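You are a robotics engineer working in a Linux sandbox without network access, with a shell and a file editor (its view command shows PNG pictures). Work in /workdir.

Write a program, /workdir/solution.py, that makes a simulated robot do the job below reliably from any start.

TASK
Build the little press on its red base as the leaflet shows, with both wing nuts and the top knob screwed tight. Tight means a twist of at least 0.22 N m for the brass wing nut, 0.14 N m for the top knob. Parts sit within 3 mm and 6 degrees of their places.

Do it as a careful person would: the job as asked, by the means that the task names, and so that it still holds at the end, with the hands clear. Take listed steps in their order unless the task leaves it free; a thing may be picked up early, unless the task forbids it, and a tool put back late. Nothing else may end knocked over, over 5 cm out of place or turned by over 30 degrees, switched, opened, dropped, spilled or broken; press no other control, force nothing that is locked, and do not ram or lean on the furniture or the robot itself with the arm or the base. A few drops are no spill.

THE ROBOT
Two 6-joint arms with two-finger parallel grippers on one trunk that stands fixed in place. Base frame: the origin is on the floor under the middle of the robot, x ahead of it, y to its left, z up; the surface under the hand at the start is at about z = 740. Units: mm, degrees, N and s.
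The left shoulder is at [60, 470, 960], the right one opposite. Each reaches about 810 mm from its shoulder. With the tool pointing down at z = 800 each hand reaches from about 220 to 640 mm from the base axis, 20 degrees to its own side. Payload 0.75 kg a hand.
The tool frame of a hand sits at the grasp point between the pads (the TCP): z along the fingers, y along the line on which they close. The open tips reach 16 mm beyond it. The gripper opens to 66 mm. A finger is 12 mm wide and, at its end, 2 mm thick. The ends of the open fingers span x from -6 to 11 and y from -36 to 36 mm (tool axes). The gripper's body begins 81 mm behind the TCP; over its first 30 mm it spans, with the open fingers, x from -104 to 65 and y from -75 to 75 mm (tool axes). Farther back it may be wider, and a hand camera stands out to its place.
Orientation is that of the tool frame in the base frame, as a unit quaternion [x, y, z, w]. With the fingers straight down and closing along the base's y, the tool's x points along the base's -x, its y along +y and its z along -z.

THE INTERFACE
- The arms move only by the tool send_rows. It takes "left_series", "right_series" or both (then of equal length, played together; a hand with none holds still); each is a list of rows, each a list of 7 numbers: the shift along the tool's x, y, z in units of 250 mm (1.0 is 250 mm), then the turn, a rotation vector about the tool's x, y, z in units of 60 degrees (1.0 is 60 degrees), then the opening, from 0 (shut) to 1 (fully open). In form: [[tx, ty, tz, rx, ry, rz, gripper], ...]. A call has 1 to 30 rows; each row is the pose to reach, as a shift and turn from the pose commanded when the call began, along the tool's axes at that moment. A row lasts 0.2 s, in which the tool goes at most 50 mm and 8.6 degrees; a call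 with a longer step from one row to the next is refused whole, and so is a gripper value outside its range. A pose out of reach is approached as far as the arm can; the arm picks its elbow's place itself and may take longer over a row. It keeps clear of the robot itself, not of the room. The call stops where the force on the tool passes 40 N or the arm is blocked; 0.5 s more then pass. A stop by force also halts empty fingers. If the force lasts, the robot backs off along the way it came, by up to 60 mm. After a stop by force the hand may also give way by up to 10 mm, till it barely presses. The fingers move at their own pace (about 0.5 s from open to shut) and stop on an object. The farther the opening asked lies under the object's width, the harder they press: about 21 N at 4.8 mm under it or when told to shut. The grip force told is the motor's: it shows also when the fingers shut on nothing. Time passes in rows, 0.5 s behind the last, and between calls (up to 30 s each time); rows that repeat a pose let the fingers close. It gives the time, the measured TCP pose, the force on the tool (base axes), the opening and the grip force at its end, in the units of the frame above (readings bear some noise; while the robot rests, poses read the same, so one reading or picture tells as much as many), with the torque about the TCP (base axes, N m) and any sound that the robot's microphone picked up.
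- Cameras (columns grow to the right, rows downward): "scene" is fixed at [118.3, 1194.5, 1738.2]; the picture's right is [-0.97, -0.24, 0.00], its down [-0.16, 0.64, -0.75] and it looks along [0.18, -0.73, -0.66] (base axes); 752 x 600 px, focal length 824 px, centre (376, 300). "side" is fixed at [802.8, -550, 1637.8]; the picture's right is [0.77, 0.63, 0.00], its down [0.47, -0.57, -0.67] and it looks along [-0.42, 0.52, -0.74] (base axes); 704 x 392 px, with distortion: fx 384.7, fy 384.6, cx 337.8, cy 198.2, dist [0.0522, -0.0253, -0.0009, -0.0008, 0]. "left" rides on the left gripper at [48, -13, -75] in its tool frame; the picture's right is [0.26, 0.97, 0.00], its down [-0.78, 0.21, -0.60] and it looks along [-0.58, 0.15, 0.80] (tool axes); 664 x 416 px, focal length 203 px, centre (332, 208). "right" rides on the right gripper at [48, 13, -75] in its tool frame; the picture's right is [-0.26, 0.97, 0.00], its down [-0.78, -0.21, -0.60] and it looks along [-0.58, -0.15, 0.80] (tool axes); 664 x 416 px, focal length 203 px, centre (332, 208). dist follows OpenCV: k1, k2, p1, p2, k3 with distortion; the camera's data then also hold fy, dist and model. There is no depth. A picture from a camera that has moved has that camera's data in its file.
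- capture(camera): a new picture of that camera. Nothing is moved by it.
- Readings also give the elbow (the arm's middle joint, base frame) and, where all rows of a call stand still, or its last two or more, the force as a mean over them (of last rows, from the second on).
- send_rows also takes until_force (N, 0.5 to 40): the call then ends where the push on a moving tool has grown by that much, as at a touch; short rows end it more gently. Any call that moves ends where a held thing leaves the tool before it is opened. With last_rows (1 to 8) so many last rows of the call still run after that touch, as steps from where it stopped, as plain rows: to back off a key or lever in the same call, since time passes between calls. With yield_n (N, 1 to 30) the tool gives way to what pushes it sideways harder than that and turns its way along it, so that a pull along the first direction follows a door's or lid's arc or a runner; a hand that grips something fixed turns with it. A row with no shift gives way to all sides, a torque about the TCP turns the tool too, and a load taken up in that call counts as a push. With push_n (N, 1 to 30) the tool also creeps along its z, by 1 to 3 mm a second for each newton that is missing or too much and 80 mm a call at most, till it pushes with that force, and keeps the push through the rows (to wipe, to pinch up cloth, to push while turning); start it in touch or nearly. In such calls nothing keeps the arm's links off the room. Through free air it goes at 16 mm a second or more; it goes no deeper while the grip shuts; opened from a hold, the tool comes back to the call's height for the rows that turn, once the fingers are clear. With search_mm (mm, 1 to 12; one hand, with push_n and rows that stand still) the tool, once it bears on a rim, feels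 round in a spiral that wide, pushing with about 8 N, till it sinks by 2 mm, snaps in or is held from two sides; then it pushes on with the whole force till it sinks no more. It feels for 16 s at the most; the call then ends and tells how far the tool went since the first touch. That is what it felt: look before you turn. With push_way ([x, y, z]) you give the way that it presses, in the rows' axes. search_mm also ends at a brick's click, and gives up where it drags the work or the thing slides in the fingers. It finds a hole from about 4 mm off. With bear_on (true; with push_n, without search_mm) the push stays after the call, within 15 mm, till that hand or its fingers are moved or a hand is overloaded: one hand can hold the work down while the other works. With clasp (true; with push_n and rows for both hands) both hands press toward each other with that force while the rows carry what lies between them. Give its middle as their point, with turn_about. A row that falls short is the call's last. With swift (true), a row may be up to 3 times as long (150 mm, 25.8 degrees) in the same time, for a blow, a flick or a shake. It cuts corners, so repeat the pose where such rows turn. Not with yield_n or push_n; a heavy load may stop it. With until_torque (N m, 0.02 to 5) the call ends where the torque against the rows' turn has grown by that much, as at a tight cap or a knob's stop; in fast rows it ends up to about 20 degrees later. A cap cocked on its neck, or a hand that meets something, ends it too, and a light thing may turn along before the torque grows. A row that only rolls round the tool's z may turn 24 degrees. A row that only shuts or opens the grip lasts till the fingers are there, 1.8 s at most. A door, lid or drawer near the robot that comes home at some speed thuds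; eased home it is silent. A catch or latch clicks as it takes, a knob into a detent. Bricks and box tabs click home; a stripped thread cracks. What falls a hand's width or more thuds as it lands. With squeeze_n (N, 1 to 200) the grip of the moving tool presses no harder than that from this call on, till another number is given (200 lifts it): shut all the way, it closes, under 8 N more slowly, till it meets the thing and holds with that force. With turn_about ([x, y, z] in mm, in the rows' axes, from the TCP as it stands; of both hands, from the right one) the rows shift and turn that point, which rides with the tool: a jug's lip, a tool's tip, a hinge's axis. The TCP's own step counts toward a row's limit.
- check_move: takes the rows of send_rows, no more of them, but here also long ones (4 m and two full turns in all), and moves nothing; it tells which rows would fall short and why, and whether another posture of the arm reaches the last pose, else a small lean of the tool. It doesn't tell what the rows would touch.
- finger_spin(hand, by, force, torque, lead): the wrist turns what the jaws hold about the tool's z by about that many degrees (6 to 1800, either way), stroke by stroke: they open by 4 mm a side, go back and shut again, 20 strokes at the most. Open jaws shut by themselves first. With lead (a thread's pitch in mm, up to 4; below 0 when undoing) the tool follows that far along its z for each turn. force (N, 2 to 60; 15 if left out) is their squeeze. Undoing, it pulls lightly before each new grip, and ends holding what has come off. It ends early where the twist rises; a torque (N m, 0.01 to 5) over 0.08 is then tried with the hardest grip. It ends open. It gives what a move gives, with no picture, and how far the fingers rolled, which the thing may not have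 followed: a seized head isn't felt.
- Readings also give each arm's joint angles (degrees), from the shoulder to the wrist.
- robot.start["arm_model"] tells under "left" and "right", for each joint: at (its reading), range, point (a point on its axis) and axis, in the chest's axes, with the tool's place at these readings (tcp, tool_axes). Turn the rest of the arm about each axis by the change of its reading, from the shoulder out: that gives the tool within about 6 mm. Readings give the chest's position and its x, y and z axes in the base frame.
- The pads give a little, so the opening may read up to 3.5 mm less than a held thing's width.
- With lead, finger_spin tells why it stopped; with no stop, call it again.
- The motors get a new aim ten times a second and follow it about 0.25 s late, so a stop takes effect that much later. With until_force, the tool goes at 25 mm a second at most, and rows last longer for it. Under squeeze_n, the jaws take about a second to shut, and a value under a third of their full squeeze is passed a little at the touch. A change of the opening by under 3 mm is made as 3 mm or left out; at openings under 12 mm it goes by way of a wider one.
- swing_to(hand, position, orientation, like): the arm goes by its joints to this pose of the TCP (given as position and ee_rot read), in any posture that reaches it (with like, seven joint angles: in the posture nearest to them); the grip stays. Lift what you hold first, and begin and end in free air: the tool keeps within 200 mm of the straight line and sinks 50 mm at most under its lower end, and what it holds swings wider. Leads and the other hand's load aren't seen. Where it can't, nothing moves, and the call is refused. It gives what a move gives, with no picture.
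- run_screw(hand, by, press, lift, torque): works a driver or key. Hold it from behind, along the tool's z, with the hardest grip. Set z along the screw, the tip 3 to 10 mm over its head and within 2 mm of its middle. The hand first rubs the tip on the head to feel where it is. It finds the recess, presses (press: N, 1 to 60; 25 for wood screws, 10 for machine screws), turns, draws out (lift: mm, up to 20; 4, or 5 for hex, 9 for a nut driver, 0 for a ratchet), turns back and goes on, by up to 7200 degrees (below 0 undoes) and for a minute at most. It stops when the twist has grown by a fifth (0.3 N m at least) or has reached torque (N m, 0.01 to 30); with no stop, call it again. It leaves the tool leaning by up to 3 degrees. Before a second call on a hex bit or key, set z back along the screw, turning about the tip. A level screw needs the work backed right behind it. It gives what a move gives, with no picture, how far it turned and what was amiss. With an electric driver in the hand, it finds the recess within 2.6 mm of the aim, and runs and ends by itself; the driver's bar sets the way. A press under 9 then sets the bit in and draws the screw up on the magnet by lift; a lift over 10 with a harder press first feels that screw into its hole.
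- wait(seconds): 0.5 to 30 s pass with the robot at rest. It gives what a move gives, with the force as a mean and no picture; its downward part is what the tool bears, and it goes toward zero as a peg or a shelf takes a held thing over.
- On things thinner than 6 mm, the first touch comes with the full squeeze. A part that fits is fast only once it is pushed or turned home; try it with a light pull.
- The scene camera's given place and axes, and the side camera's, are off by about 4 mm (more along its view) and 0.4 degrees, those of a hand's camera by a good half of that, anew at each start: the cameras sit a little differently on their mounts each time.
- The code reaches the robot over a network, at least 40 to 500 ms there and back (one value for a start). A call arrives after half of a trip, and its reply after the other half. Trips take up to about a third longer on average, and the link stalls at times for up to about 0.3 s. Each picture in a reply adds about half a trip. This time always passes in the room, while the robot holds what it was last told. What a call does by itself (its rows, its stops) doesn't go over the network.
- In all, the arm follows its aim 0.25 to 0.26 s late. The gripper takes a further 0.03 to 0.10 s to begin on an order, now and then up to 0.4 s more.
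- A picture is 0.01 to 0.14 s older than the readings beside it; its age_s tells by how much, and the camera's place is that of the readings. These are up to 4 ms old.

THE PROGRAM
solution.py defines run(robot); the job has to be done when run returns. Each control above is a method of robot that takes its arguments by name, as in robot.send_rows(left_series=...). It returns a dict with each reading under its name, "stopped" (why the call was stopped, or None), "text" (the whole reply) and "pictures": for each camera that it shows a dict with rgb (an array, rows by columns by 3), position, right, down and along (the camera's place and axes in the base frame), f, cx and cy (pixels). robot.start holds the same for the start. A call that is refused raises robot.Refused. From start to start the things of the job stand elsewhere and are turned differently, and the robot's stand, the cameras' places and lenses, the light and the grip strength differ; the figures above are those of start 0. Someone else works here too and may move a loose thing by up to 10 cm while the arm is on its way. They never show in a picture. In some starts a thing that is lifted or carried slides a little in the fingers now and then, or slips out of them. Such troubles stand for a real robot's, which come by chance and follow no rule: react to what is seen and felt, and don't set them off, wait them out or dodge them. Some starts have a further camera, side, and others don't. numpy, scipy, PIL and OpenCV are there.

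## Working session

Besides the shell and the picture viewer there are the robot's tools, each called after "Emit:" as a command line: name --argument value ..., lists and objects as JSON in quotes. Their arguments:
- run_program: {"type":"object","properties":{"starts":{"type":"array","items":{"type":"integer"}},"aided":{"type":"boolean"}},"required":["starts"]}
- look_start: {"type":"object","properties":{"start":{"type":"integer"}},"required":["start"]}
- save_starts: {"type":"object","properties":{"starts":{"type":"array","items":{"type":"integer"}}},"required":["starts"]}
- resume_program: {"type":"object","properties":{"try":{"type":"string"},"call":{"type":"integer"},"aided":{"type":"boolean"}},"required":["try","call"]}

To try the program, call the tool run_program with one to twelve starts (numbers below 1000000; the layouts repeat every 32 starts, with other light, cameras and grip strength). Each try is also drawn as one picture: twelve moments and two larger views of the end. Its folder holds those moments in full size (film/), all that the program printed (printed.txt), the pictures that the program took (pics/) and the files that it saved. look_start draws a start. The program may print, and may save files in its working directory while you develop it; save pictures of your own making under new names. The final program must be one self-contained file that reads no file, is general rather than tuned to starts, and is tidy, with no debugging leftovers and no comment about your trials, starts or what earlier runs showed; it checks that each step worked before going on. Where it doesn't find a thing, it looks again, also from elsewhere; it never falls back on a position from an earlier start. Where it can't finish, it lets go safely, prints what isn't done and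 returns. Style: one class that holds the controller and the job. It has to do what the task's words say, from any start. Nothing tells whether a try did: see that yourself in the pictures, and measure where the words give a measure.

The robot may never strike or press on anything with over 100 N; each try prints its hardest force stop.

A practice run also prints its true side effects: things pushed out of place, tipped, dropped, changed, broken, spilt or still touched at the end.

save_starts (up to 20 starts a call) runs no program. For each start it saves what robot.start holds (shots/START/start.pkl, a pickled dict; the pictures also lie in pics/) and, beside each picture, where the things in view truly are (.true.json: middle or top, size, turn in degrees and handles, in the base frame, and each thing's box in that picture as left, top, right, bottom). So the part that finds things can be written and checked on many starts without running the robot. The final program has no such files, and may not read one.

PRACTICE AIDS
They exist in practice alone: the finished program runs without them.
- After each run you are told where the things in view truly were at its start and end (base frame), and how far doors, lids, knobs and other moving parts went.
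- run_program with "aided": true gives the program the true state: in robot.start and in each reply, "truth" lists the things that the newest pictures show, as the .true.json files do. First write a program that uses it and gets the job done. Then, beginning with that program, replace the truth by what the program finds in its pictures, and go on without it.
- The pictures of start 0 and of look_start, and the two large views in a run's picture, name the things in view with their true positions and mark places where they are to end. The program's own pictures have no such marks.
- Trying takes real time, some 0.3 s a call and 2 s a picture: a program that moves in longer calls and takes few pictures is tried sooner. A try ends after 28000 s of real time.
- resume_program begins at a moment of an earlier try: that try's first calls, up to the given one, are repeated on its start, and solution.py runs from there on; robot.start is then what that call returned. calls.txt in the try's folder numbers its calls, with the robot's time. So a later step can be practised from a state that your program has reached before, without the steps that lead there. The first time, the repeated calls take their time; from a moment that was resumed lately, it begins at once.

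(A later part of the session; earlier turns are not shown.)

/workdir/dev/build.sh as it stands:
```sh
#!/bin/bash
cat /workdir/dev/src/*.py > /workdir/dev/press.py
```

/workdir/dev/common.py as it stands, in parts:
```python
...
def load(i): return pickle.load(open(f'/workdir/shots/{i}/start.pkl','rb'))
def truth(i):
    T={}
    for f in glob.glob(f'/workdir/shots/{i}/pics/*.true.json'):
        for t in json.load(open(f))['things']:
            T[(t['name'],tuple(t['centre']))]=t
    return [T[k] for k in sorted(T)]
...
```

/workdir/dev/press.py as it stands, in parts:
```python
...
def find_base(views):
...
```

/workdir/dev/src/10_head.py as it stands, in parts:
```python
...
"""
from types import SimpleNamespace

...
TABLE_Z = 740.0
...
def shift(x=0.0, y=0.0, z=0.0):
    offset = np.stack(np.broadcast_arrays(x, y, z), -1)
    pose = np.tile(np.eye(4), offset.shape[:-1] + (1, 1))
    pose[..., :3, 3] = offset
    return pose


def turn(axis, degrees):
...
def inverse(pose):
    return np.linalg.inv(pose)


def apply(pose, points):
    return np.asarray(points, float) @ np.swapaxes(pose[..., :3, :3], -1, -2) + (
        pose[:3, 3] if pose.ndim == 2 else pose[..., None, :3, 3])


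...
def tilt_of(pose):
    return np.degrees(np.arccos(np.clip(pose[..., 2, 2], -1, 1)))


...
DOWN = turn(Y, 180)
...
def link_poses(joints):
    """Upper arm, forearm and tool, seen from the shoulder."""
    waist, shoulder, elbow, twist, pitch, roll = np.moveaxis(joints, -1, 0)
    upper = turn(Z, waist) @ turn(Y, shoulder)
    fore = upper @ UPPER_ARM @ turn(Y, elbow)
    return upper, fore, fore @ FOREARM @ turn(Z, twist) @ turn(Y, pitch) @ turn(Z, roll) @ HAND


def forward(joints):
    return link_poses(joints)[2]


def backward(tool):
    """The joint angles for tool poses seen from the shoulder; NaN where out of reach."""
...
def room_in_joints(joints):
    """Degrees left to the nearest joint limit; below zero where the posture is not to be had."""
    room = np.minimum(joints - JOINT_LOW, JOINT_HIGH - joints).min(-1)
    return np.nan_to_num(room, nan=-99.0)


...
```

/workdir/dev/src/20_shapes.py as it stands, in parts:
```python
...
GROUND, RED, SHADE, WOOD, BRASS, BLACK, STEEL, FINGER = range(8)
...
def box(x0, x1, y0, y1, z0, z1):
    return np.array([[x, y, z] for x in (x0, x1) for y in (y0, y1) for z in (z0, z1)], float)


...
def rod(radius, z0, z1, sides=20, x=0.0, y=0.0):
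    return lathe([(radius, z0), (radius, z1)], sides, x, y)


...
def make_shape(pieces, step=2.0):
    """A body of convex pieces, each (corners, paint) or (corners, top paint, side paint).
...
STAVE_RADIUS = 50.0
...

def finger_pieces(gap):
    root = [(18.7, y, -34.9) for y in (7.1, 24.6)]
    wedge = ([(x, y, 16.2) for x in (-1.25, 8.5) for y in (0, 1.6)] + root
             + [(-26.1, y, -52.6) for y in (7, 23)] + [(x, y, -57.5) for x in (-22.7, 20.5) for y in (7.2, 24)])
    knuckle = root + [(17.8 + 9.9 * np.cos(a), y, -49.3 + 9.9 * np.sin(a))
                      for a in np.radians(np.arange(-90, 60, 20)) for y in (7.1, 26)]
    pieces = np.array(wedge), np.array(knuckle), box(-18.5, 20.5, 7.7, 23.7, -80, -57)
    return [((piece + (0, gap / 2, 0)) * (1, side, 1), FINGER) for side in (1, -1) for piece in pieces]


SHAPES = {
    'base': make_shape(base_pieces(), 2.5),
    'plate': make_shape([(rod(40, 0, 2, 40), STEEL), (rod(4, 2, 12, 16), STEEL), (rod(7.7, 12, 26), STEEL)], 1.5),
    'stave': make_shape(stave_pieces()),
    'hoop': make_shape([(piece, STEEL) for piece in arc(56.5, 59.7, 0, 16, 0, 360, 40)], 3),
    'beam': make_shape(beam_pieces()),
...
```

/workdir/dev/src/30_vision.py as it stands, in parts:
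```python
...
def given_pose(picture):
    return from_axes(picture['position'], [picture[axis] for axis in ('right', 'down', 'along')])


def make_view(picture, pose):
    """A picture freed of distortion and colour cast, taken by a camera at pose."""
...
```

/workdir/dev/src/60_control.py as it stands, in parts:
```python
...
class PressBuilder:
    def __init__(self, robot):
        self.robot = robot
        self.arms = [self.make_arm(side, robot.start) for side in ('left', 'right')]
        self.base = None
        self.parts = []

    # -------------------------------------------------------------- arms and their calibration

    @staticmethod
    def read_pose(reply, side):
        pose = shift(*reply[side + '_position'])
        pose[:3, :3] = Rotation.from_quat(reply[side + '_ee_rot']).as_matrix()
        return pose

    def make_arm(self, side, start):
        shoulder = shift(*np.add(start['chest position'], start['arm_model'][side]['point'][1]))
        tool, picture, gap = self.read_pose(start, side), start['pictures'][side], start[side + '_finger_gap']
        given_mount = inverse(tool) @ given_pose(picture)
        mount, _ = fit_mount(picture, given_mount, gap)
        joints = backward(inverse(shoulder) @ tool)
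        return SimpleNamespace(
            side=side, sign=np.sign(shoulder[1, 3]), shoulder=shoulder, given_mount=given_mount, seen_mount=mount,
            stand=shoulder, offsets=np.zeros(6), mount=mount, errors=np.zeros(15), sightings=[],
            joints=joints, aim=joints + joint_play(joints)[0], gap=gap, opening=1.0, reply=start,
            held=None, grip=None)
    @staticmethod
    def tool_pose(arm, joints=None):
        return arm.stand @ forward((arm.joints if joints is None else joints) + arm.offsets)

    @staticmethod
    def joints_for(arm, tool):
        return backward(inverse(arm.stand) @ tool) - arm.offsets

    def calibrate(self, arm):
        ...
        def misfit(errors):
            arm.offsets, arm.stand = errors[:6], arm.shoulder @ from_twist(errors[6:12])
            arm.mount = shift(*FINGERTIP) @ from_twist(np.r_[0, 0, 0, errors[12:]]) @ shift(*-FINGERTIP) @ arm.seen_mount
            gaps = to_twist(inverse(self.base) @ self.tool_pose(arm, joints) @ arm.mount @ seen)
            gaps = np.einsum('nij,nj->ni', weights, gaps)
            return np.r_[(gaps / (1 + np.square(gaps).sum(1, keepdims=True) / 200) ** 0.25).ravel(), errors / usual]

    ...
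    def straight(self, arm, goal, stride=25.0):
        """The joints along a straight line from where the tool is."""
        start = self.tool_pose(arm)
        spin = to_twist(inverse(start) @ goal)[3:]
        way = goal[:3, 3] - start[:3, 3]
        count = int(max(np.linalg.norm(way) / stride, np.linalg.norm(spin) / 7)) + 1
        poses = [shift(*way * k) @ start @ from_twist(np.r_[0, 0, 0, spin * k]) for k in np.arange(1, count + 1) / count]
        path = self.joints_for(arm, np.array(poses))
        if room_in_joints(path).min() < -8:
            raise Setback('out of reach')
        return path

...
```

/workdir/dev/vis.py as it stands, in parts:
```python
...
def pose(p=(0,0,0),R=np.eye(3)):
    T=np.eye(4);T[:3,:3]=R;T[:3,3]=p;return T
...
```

View /workdir/view/a.png

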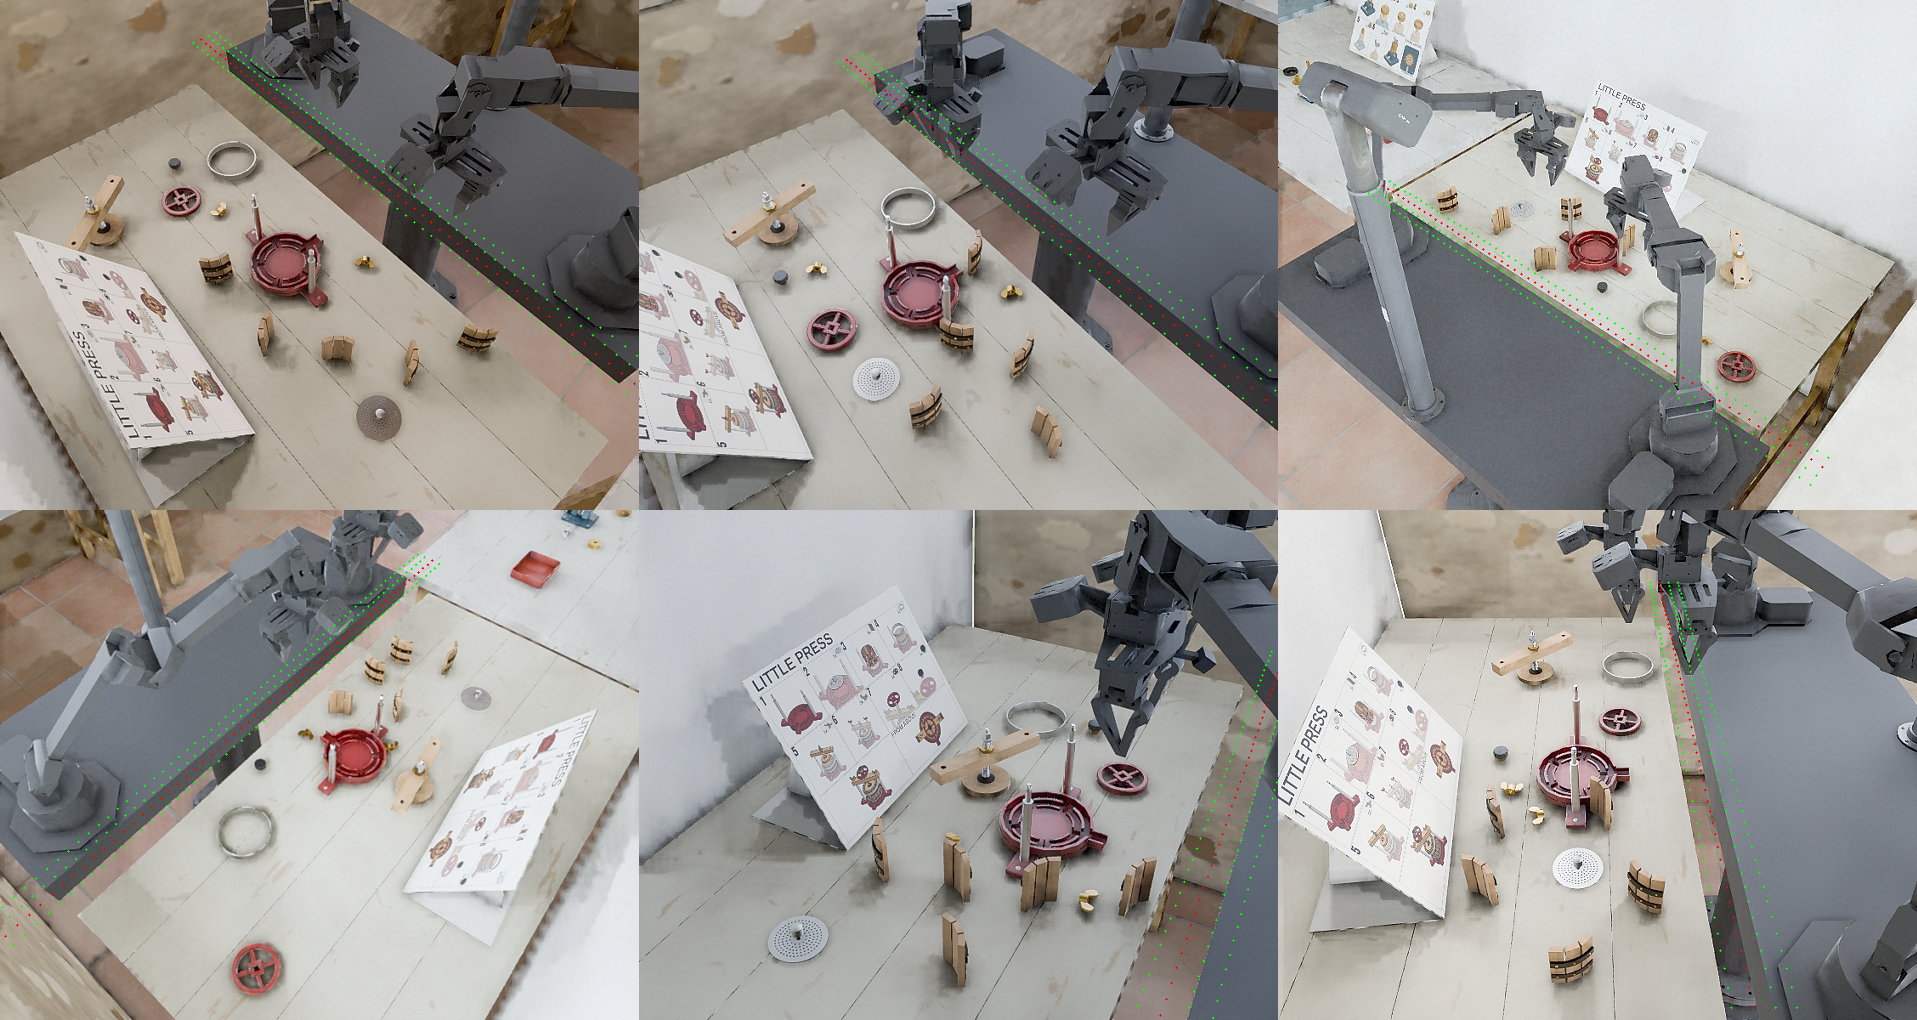

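```bash
cd /workdir/dev; cat > src/40_room.py <<'E'
# ------------------------------------------------------------------ room to move

MAP_CORNER, MAP_CELL, MAP_SIZE = np.array([100, -900]), 2.0, np.array([450, 900])
MARGINS = np.array([0, 2, 4, 6, 9, 12, 16, 22])
ROBOT_STAND = [box(0, 175, -680, 680, 0, 835), rod(95, 0, 1000, x=60, y=470), rod(95, 0, 1000, x=60, y=-470)]


def height_map(bodies):
    """For each of the margins, the height above which a point keeps that far from all bodies."""
    heights = np.full(MAP_SIZE, TABLE_Z - 7, np.float32)
    pieces = ROBOT_STAND + [apply(pose, piece) for shape, pose in bodies for piece in shape.pieces]
    for corners in sorted(pieces, key=lambda corners: corners[:, 2].max()):
        cells = ((corners[:, :2] - MAP_CORNER) / MAP_CELL)[:, ::-1]
        cv2.fillConvexPoly(heights, cv2.convexHull((cells * 16).round().astype(np.int32)),
                           float(corners[:, 2].max()), shift=4)
    layers = []
    for margin in MARGINS:
        size = 2 * int(margin / MAP_CELL) + 1
        layers.append(cv2.dilate(heights, cv2.getStructuringElement(cv2.MORPH_ELLIPSE, (size, size))) + margin)
    return np.stack(layers, -1).astype(np.int16)


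def clearance(layers, points):
    """How far each cloud of points (the last but one axis) keeps from the bodies; -2 if it meets one."""
    cells = np.clip(((points[..., :2] - MAP_CORNER) / MAP_CELL + 0.5).astype(int), 0, MAP_SIZE - 1)
    clear = (points[..., 2:].astype(np.int16) >= layers[cells[..., 0], cells[..., 1]]).all(-2).sum(-1)
    return np.r_[-2, MARGINS][clear]


def thinned(points, step):
    return points[np.unique((points / step).round(), axis=0, return_index=True)[1]]


def grid_in(x0, x1, y0, y1, z0, z1, step):
    """Points all over the surface of a box."""
    bounds = np.array([[x0, x1], [y0, y1], [z0, z1]], float)
    axes = [np.linspace(low, high, int(np.ceil((high - low) / step)) + 1) for low, high in bounds]
    points = np.stack(np.meshgrid(*axes), -1).reshape(-1, 3)
    return points[(points[:, :, None] == bounds).any((1, 2))]


ONE_FINGER = make_shape(finger_pieces(0)[:2], 8).points
ONE_FINGER = np.vstack([thinned(ONE_FINGER, 6), box(-1.25, 8.5, 0, 1.6, 16, 16)[::2]])
HAND_BODY = np.vstack([grid_in(-48, 23, -79, 79, -105, -72, 18), grid_in(23, 69, -30, 30, -99, -64, 18),
                       grid_in(-114, -48, -26, 26, -138, -84, 20), grid_in(-40, 36, -36, 36, -230, -130, 36)])
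FOREARM_BODY = grid_in(-42, 42, -42, 42, 60, 330, 42)


def hand_points(gap):
    finger = ONE_FINGER + np.multiply.outer(gap / 2, [[0, 1, 0]])
    body = np.broadcast_to(HAND_BODY, finger.shape[:-2] + HAND_BODY.shape)
    return np.concatenate([finger, finger * (1, -1, 1), body], -2)


def arm_clearance(arm, joints, points, layers):
    """The clearance of the forearm and of points that ride with the tool, for each posture."""
    _, fore, tool = link_poses(joints + arm.offsets)
    return np.minimum(clearance(layers, apply(arm.stand @ tool, points)),
                      clearance(layers, apply(arm.stand @ fore, FOREARM_BODY)))


def tool_pose(arm, joints=None):
    return arm.stand @ forward((arm.joints if joints is None else joints) + arm.offsets)


def joints_for(arm, tool):
    return backward(inverse(arm.stand) @ tool) - arm.offsets


def find_path(arm, goal, points, layers):
    """Postures that lead from where the arm is to the goal posture through free air, or None."""
    def near(joints):
        tool = tool_pose(arm, joints)
        inward = (arm.shoulder[:3, 3] - tool[:3, 3]) * (1, 1, 0)
        inward /= np.linalg.norm(inward)
        tools = [shift(*inward * back + (0, 0, up)) @ tool for up in (25, 60, 110, 170) for back in (0, 50, 130)]
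        drawn_in = [(joints[0], *posture, joints[5]) for posture in ((-20, 105, 0, 90), (-5, 85, 0, 65))]
        postures = np.vstack([joints_for(arm, np.array(tools)), drawn_in])
        return [joints, *postures[room_in_joints(postures) > -4]]

    def length(a, b):
        return np.linalg.norm((a - b) * (9, 9, 7, 4, 4, 1.5))

    @cache
    def cost(a, b):
        span = length(nodes[a], nodes[b])
        clear = arm_clearance(arm, np.linspace(nodes[a], nodes[b], int(span / 12) + 2)[1:], points, layers)
        return span + 60 * (span > 0) + span * np.mean(np.square(22 - clear) / 8 + 1e3 * (clear < 2))

    nodes = near(arm.joints)
    middle = len(nodes)
    nodes += near(goal)
    routes = [(0, a, b, middle) for a in range(middle) for b in range(middle, len(nodes))]
    best, least = None, np.inf
    for span, route in sorted((sum(length(nodes[a], nodes[b]) for a, b in pairwise(route)), route) for route in routes):
        if span >= least:
            break
        total = 0
        for a, b in pairwise(route):
            total += cost(a, b) if total < least else 0
        if total < least:
            best, least = route, total
    return [nodes[b] for a, b in pairwise(best) if a != b] if least < 2e4 else None


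E
cat > src/50_plan.py <<'E'
# ------------------------------------------------------------------ grasps and plans

PAD = np.array([3.6, 0.0, 11.0])
RELAY_COST = 5.0
CROWDING = {-2: np.inf, 0: 12.0, 2: 5.0, 4: 1.5, 6: 0.4, 9: 0.1}


def make_grasps(*families):
    """Tool poses on a part. A family is (places, whose y is the closing line; width; leans; cost)."""
    rows = [(place @ turn(Z, half) @ turn(Y, lean) @ DOWN @ shift(*-PAD), width, cost)
            for places, width, leans, cost in families for place in places for half in (0, 180) for lean in leans]
    poses, widths, costs = (np.array(column) for column in zip(*rows))
    return SimpleNamespace(poses=poses, widths=widths, costs=costs)


def around(angles, x=0.0, z=0.0):
    """Places at radius x and height z that close along the radius."""
    return turn(Z, np.array(angles, float)) @ shift(x, 0, z) @ turn(Z, -90)


def make_kind(name, grasps, period, lift, spare):
    """period: the turn after which the part fits again; lift: how high over its place it is brought in;
    spare: how much wider than the part the fingers open."""
    shape = SHAPES[name]
    return SimpleNamespace(name=name, shape=shape, grasps=grasps, lift=lift, spare=spare,
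                           turns=turn(Z, np.arange(0, 360, period)), points=thinned(shape.points, 9),
                           radius=np.hypot(*shape.corners[:, :2].T).max())


LEANS = (0, -12, 12, -24, 24, -35, 35, -45, 45)
HALF_ROUND, ROUND = range(0, 180, 30), range(0, 360, 20)
KINDS = {kind.name: kind for kind in (
    make_kind('plate', make_grasps((around(HALF_ROUND, z=18), 15.4, LEANS, 0)), 15, 35, 24),
    make_kind('stave', make_grasps((shift(-STAVE_RADIUS) @ around([0], 50.3, 70), 8, LEANS, 0),
                                   (shift(-STAVE_RADIUS) @ around([-22, 22], 50.3, 70), 8, LEANS, 1)), 360, 30, 20),
    make_kind('hoop', make_grasps((around(ROUND, 58.1, 12), 3.2, LEANS, 0)), 20, 40, 20),
    make_kind('beam', make_grasps((around([90], z=59), 32, LEANS, 0)), 180, 45, 24),
    make_kind('nut', make_grasps((around([0], z=14.5), 41.5, range(-135, 136, 9), 0)), 15, 25, 16),
    make_kind('wheel', make_grasps((around(np.add.outer([25, 45, 65], [0, 90, 180, 270]).ravel(), 41, 7), 8, LEANS, 0)),
              90, 35, 18),
    make_kind('knob', make_grasps((around(HALF_ROUND, z=18), 26, LEANS, 0)), 15, 25, 20))}


def station_costs(arm, tools, gaps, lift, layers):
    """How awkward each tool pose is, with the way up from it; infinite where it is not to be had."""
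    joints = joints_for(arm, tools)
    room = np.minimum(room_in_joints(joints), room_in_joints(joints_for(arm, shift(z=lift) @ tools)))
    lean = 180 - tilt_of(tools)
    costs = np.where((room >= 0) & (lean < 56), np.square(np.maximum(10 - room, 0) / 7) + np.square(lean / 30), np.inf)
    open_ones = np.flatnonzero(np.isfinite(costs))
    gaps, joints = np.broadcast_to(gaps, costs.shape).ravel(), joints.reshape(-1, 6)
    for first in range(0, len(open_ones), 300):
        some = open_ones[first:first + 300]
        clear = arm_clearance(arm, joints[some], hand_points(gaps[some]), layers)
        costs.ravel()[some] += [CROWDING.get(margin, 0.0) for margin in clear]
    return costs


def grasp_costs(arms, kind, poses, spare, lift, layers):
    """The cost of each grasp on a part at each of the poses: poses by arms by grasps."""
    grasps = kind.grasps
    tools = poses[:, None] @ grasps.poses
    return np.stack([station_costs(arm, tools, grasps.widths + spare, lift, layers) for arm in arms], 1)


def free_spots(kind, layers, count=14):
    """Poses on the table, spread out, at which a part may be set down."""
    taken = (layers[..., 0] > TABLE_Z).astype(np.uint8)
    free = cv2.distanceTransform(1 - taken, cv2.DIST_L2, 3) * MAP_CELL - kind.radius
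    spots = np.mgrid[290:580:10, -420:421:10].reshape(2, -1).T
    spots = spots[spots[:, 0] > 265 + min(kind.radius, 60)]
    free = free[tuple(((spots - MAP_CORNER) / MAP_CELL).astype(int).T)]
    merit = np.where(free > 14, np.minimum(free, 45) - np.abs(spots[:, 1]) / 12 - spots[:, 0] / 20, -np.inf)
    chosen = []
    while len(chosen) < count and np.isfinite(merit.max()):
        chosen.append(spots[merit.argmax()])
        merit[np.linalg.norm(spots - chosen[-1], axis=1) < 75] = -np.inf
    yaws = np.arange(0, 360, 30) if kind.name not in ('plate', 'knob') else np.arange(0, 360, 60)
    return np.array([shift(*spot, TABLE_Z) @ turn(Z, yaw) for spot in chosen for yaw in yaws]).reshape(-1, 4, 4)


def plan_carry(arms, part, goals, at_goals, layers, relays=True):
    """The first leg of the best way to bring a part to one of the goals, whose grasp costs are given."""
    kind = part.kind
    at_start = grasp_costs(arms, kind, part.pose[None], kind.spare, 35, layers)[0] + kind.grasps.costs + part.shunned
    targets, onward = goals, at_goals
    if relays and (at_start + at_goals).min() > RELAY_COST:
        spots = free_spots(kind, layers)
        at_spots = grasp_costs(arms, kind, spots, kind.spare, 35, layers)
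        for _ in range(2):
            rest = (at_spots + kind.grasps.costs + onward.min(0)).min((1, 2), keepdims=True, initial=np.inf)
            targets, onward = np.concatenate([goals, spots]), np.concatenate([at_goals, at_spots + rest + RELAY_COST])
    total = at_start + onward
    target, arm, grasp = np.unravel_index(total.argmin(), total.shape)
    return SimpleNamespace(part=part, cost=total.min(), arm=arms[arm], choice=(arm, grasp), target=targets[target],
                           grasp=kind.grasps.poses[grasp], width=kind.grasps.widths[grasp], final=target < len(goals))


E
python3 - <<'E'
import re
p='/workdir/dev/src/10_head.py'; s=open(p).read()
s=s.replace("from types import SimpleNamespace","from functools import cache\nfrom itertools import pairwise\nfrom types import SimpleNamespace")
open(p,'w').write(s)
p='/workdir/dev/src/60_control.py'; s=open(p).read()
s=s.replace('''    @staticmethod
    def tool_pose(arm, joints=None):
        return arm.stand @ forward((arm.joints if joints is None else joints) + arm.offsets)

    @staticmethod
    def joints_for(arm, tool):
        return backward(inverse(arm.stand) @ tool) - arm.offsets

''','').replace('self.tool_pose','tool_pose').replace('self.joints_for','joints_for')
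open(p,'w').write(s)
p='/workdir/dev/src/20_shapes.py'; s=open(p).read()
s=s.replace('''def finger_pieces''','''def leaflet_pieces():
    cuts = [(y, 265 * (y + 96.5) / 193) for y in np.linspace(-96.5, 96.5, 17)]
    return [(np.array([[x, y, z - under] for x in (-210, 210) for y, z in pair for under in (0, 2)]), STEEL)
            for pair in pairwise(cuts)]


def finger_pieces''').replace("    'plate': make","    'leaflet': make_shape(leaflet_pieces(), 10),\n    'plate': make")
open(p,'w').write(s)
E
python3 --version; ./build.sh
cat >> dbg.py <<'E'
NAMES={'drain plate':'plate','stave panel':'stave','press hoop':'hoop','press beam':'beam','hand wheel':'wheel','brass wing nut':'nut','top knob':'knob','leaflet':'leaflet'}
def true_pose(t):
    c=np.array(t['centre'],float); R=turn(Z,t['yaw']); k=NAMES[t['name']]
    if k=='nut':
        R=R@turn(X,t['tilt']); return shift(*c)@R@shift(z=-11.5)
    return shift(*c)@R@shift(z=-t['size'][2]/2 if t['tilt'] or t['foot_top_z'][0]!=740 else 740-c[2])
E
cat > t16.py <<'E'
from dbg import *
import os
# base positions from the start pictures
B={}
for i in range(20):
    s=load(i); V=[make_view(p,given_pose(p)) for p in s['pictures'].values()]
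    b,sc=find_base(V); B[i]=b; print(i,b[:2,3],round(sc,2),[k for k in s['pictures']])
pickle.dump(B,open('bases.pkl','wb'))
E
python3 t16.py
```

```text
Python 3.13.15
0 [403.  59.] 0.59 ['scene', 'right', 'left', 'side']
1 [406. -46.] 0.63 ['scene', 'right', 'left', 'side']
2 [457.  -4.] 0.71 ['scene', 'right', 'left', 'side']
3 [454. -52.] 0.62 ['scene', 'right', 'left', 'side']
4 [457.  47.] 0.63 ['scene', 'right', 'left', 'side']
5 [457. -49.] 0.49 ['scene', 'right', 'left', 'side']
6 [445.  44.] 0.45 ['scene', 'right', 'left', 'side']
7 [457.  -1.] 0.5 ['scene', 'right', 'left', 'side']
8 [397. -43.] 0.66 ['scene', 'right', 'left', 'side']
9 [406. -46.] 0.63 ['scene', 'right', 'left', 'side']
10 [409. -67.] 0.57 ['scene', 'right', 'left', 'side']
11 [ 403. -145.] 0.73 ['scene', 'right', 'left', 'side']
12 [448. 104.] 0.54 ['scene', 'right', 'left', 'side']
13 [400.  -1.] 0.49 ['scene', 'right', 'left', 'side']
14 [514.   2.] 0.44 ['scene', 'right', 'left', 'side']
15 [ 415. -151.] 0.76 ['scene', 'right', 'left', 'side']
16 [502.  50.] 0.48 ['scene', 'right', 'left', 'side']
17 [406.  62.] 0.58 ['scene', 'right', 'left', 'side']
18 [451.  -1.] 0.45 ['scene', 'right', 'left', 'side']
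19 [412.  47.] 0.71 ['scene', 'right', 'left', 'side']
```

```bash
cd /workdir/dev; cat > t17.py <<'E'
from dbg import *
import sys
B=pickle.load(open('bases.pkl','rb'))
def arm(side,s): 
    sh=shift(60,470*s,960); return SimpleNamespace(side=side,shoulder=sh,stand=sh,offsets=np.zeros(6))
arms=[arm('left',1),arm('right',-1)]
for i in map(int,sys.argv[1:]):
    base=B[i]@shift(4,0,0); t0=time.time()
    parts=[SimpleNamespace(kind=KINDS[NAMES[t['name']]],pose=true_pose(t),shunned=0,placed=False) for t in truth(i) if NAMES.get(t['name']) in KINDS]
    fixed=[(SHAPES['base'],base),(SHAPES['leaflet'],base@shift(350,0,0)@turn(Z,-90))]
    places=[('plate',[base@shift(z=12)])]+[('stave',[base@turn(Z,72*k)@shift(50,0,12) for k in range(5)])]+[('hoop',[base@shift(z=83)]),('beam',[base@shift(z=74)@turn(Z,90)]),('nut',[base@shift(0,y,152) for y in(-88,88)]),('wheel',[base@shift(z=167)]),('knob',[base@shift(z=186)])]
    out=[]
    for name,P in places:
        kind=KINDS[name]
        while P:
            best=None
            for relays in (False,True):
              for part in parts:
                if part.kind is not kind or part.placed: continue
                layers=height_map(fixed+[(p.kind.shape,p.pose) for p in parts if p is not part])
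                goals=np.concatenate([p@kind.turns for p in P]); ag=grasp_costs(arms,kind,goals,10,kind.lift,layers)
                pl=plan_carry(arms,part,goals,ag,layers,relays)
                if best is None or pl.cost<best.cost: best=pl
              if best.cost<RELAY_COST+3: break
            if not np.isfinite(best.cost): out.append(name+' FAIL'); break
            lean=lambda T:round(180-tilt_of(T@best.grasp))
            out.append('%s%s %s %.1f(%d,%d)'%(name,'' if best.final else '~',best.arm.side[0],best.cost,lean(best.part.pose),lean(best.target)))
            best.part.pose=best.target
            if best.final:
                best.part.placed=True; P=[p for p in P if np.linalg.norm(p[:3,3]-best.target[:3,3])>1]
                if name=='hoop': best.part.pose=base@shift(z=70)
    print(i,base[:2,3],'%.0fs'%(time.time()-t0),'; '.join(out),flush=True)
E
python3 t17.py 0 1 2 3 4 5 6 7 8 9 > a.txt & python3 t17.py 10 11 12 13 14 15 16 17 18 19 > b.txt; wait; cat a.txt b.txt
```

```text
0 [407.  59.] 10s plate l 0.1(0,0); stave l 0.0(0,0); stave l 0.0(0,0); stave l 0.0(0,0); stave l 0.7(12,12); stave l 1.9(0,0); hoop FAIL; beam r 1.3(24,24); nut FAIL; wheel r 1.7(24,24); knob r 1.3(24,24)
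1 [410. -46.] 9s plate r 3.4(24,24); stave l 0.0(0,0); stave l 0.6(12,12); stave l 1.9(24,24); stave l 3.8(12,12); stave~ l 5.7(0,0); stave r 0.7(12,12); hoop FAIL; beam r 0.0(0,0); nut r 4.8(36,54); nut r 4.8(36,54); wheel r 0.4(0,0); knob r 0.0(0,0)
2 [461.  -4.] 12s plate l 0.8(12,12); stave l 0.0(0,0); stave l 0.3(12,12); stave l 6.3(12,12); stave~ l 9.8(24,24); stave r 2.2(24,24); stave~ r 15.6(24,24); stave r 6.3(12,12); hoop FAIL; beam r 1.5(24,24); nut r 4.8(36,54); nut l 16.7(36,54); wheel r 0.7(12,12); knob r 1.3(24,24)
3 [458. -52.] 5s plate l 4.9(45,45); stave l 1.3(24,24); stave l 3.1(12,12); stave l 7.3(24,24); stave~ l 9.3(24,24); stave r 0.4(12,12); stave FAIL; hoop r 0.0(0,0); beam r 0.3(12,12); nut FAIL; wheel r 0.4(0,0); knob r 0.3(12,12)
4 [461.  47.] 6s plate l 1.0(12,12); stave l 0.0(0,0); stave l 0.0(0,0); stave l 0.6(12,12); stave l 6.0(0,0); stave l 7.3(24,24); hoop FAIL; beam r 2.7(35,35); nut r 5.1(36,54); nut FAIL; wheel r 1.8(24,24); knob l 1.6(24,24)
5 [461. -49.] 8s plate l 3.1(24,24); stave r 0.0(0,0); stave l 3.2(12,12); stave r 3.8(24,24); stave l 7.3(24,24); stave~ l 12.8(24,24); stave r 6.0(0,0); hoop FAIL; beam r 1.3(24,24); nut l 4.8(36,54); nut FAIL; wheel r 0.4(0,0); knob r 0.3(12,12)
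6 [449.  44.] 6s plate l 0.3(0,0); stave l 0.0(0,0); stave l 0.0(0,0); stave l 0.3(12,12); stave l 1.8(12,12); stave l 7.3(24,24); hoop FAIL; beam r 1.5(24,24); nut FAIL; wheel r 3.9(35,35); knob r 1.9(24,24)
7 [461.  -1.] 8s plate l 8.5(35,35); stave l 0.0(0,0); stave l 0.3(12,12); stave l 2.8(35,35); stave l 6.3(12,12); stave~ l 12.0(12,12); stave r 6.3(12,12); hoop FAIL; beam r 1.3(24,24); nut l 4.8(36,54); nut FAIL; wheel FAIL; knob r 1.5(24,24)
8 [401. -43.] 7s plate l 0.5(12,12); stave l 0.0(0,0); stave l 0.3(12,12); stave r 1.3(24,24); stave l 7.6(24,24); stave~ r 8.1(24,24); stave r 0.7(12,12); hoop FAIL; beam r 0.0(0,0); nut r 5.1(36,54); nut r 6.3(36,54); wheel r 0.4(0,0); knob r 12.0(0,0)
9 [410. -46.] 7s plate l 2.0(24,24); stave l 0.0(0,0); stave l 0.6(12,12); stave l 3.1(24,24); stave~ l 6.0(12,12); stave r 0.7(12,12); stave l 9.2(35,35); hoop FAIL; beam r 0.0(0,0); nut FAIL; wheel r 0.4(0,0); knob r 0.0(0,0)
10 [413. -67.] 9s plate l 6.1(35,35); stave r 0.1(0,0); stave r 0.3(12,12); stave l 2.5(12,12); stave l 6.9(12,12); stave~ r 9.6(35,35); stave r 0.7(12,12); hoop FAIL; beam r 0.0(0,0); nut r 4.9(36,54); nut FAIL; wheel r 0.4(0,0); knob r 0.0(0,0)
11 [ 407. -145.] 10s plate r 0.3(12,12); stave r 0.3(12,12); stave l 4.0(35,35); stave~ l 5.0(0,0); stave r 0.0(0,0); stave~ l 7.3(24,24); stave r 0.7(12,12); stave FAIL; hoop r 0.0(0,0); beam r 0.0(0,0); nut FAIL; wheel r 0.4(0,0); knob r 0.0(0,0)
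12 [452. 104.] 9s plate l 0.1(0,0); stave l 0.0(0,0); stave l 0.0(0,0); stave l 0.1(0,0); stave l 0.7(12,12); stave~ l 9.0(24,24); stave l 1.6(0,0); hoop FAIL; beam r 6.4(45,45); nut FAIL; wheel r 3.1(35,35); knob l 0.2(0,0)
13 [404.  -1.] 9s plate l 0.4(12,12); stave l 0.0(0,0); stave l 0.3(12,12); stave l 0.3(12,12); stave l 1.6(12,12); stave l 7.3(24,24); hoop FAIL; beam r 0.3(12,12); nut FAIL; wheel r 0.4(0,0); knob r 1.3(24,24)
14 [518.   2.] 6s plate l 3.8(24,24); stave l 1.3(24,24); stave l 3.1(24,24); stave l 7.3(24,24); stave l 8.7(35,35); stave FAIL; hoop r 2.8(24,24); beam FAIL; nut l 4.8(36,54); nut l 4.8(36,54); wheel r 1.7(24,24); knob r 2.7(35,35)
15 [ 419. -151.] 11s plate r 0.1(0,0); stave r 0.0(0,0); stave r 0.1(0,0); stave r 3.9(35,35); stave~ l 5.0(0,0); stave r 0.0(0,0); stave~ l 11.9(45,45); stave r 0.7(12,12); hoop FAIL; beam r 0.0(0,0); nut FAIL; wheel r 0.4(0,0); knob r 0.0(0,0)
16 [506.  50.] 9s plate l 1.5(24,24); stave l 0.0(0,0); stave l 0.3(12,12); stave l 3.0(35,35); stave l 6.3(12,12); stave~ l 14.7(24,24); stave l 7.4(24,24); hoop FAIL; beam FAIL; nut r 4.8(36,54); nut FAIL; wheel r 3.3(35,35); knob r 3.1(35,35)
17 [410.  62.] 8s plate l 3.5(24,24); stave l 0.0(0,0); stave l 0.0(0,0); stave l 0.0(0,0); stave l 0.7(12,12); stave l 1.9(0,0); hoop FAIL; beam r 1.3(24,24); nut FAIL; wheel r 1.7(24,24); knob r 1.3(24,24)
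18 [455.  -1.] 6s plate l 0.5(12,12); stave l 0.0(0,0); stave l 0.3(12,12); stave l 2.0(24,24); stave~ l 13.2(24,24); stave l 6.3(12,12); stave FAIL; hoop r 2.8(24,24); beam r 1.3(24,24); nut r 4.8(36,54); nut FAIL; wheel r 0.8(12,12); knob r 2.3(24,24)
19 [416.  47.] 8s plate l 0.1(0,0); stave l 0.0(0,0); stave l 0.0(0,0); stave l 0.1(0,0); stave l 0.7(12,12); stave l 7.3(24,24); hoop FAIL; beam l 1.6(24,24); nut r 6.0(45,45); nut FAIL; wheel r 1.7(24,24); knob r 1.3(24,24)
```

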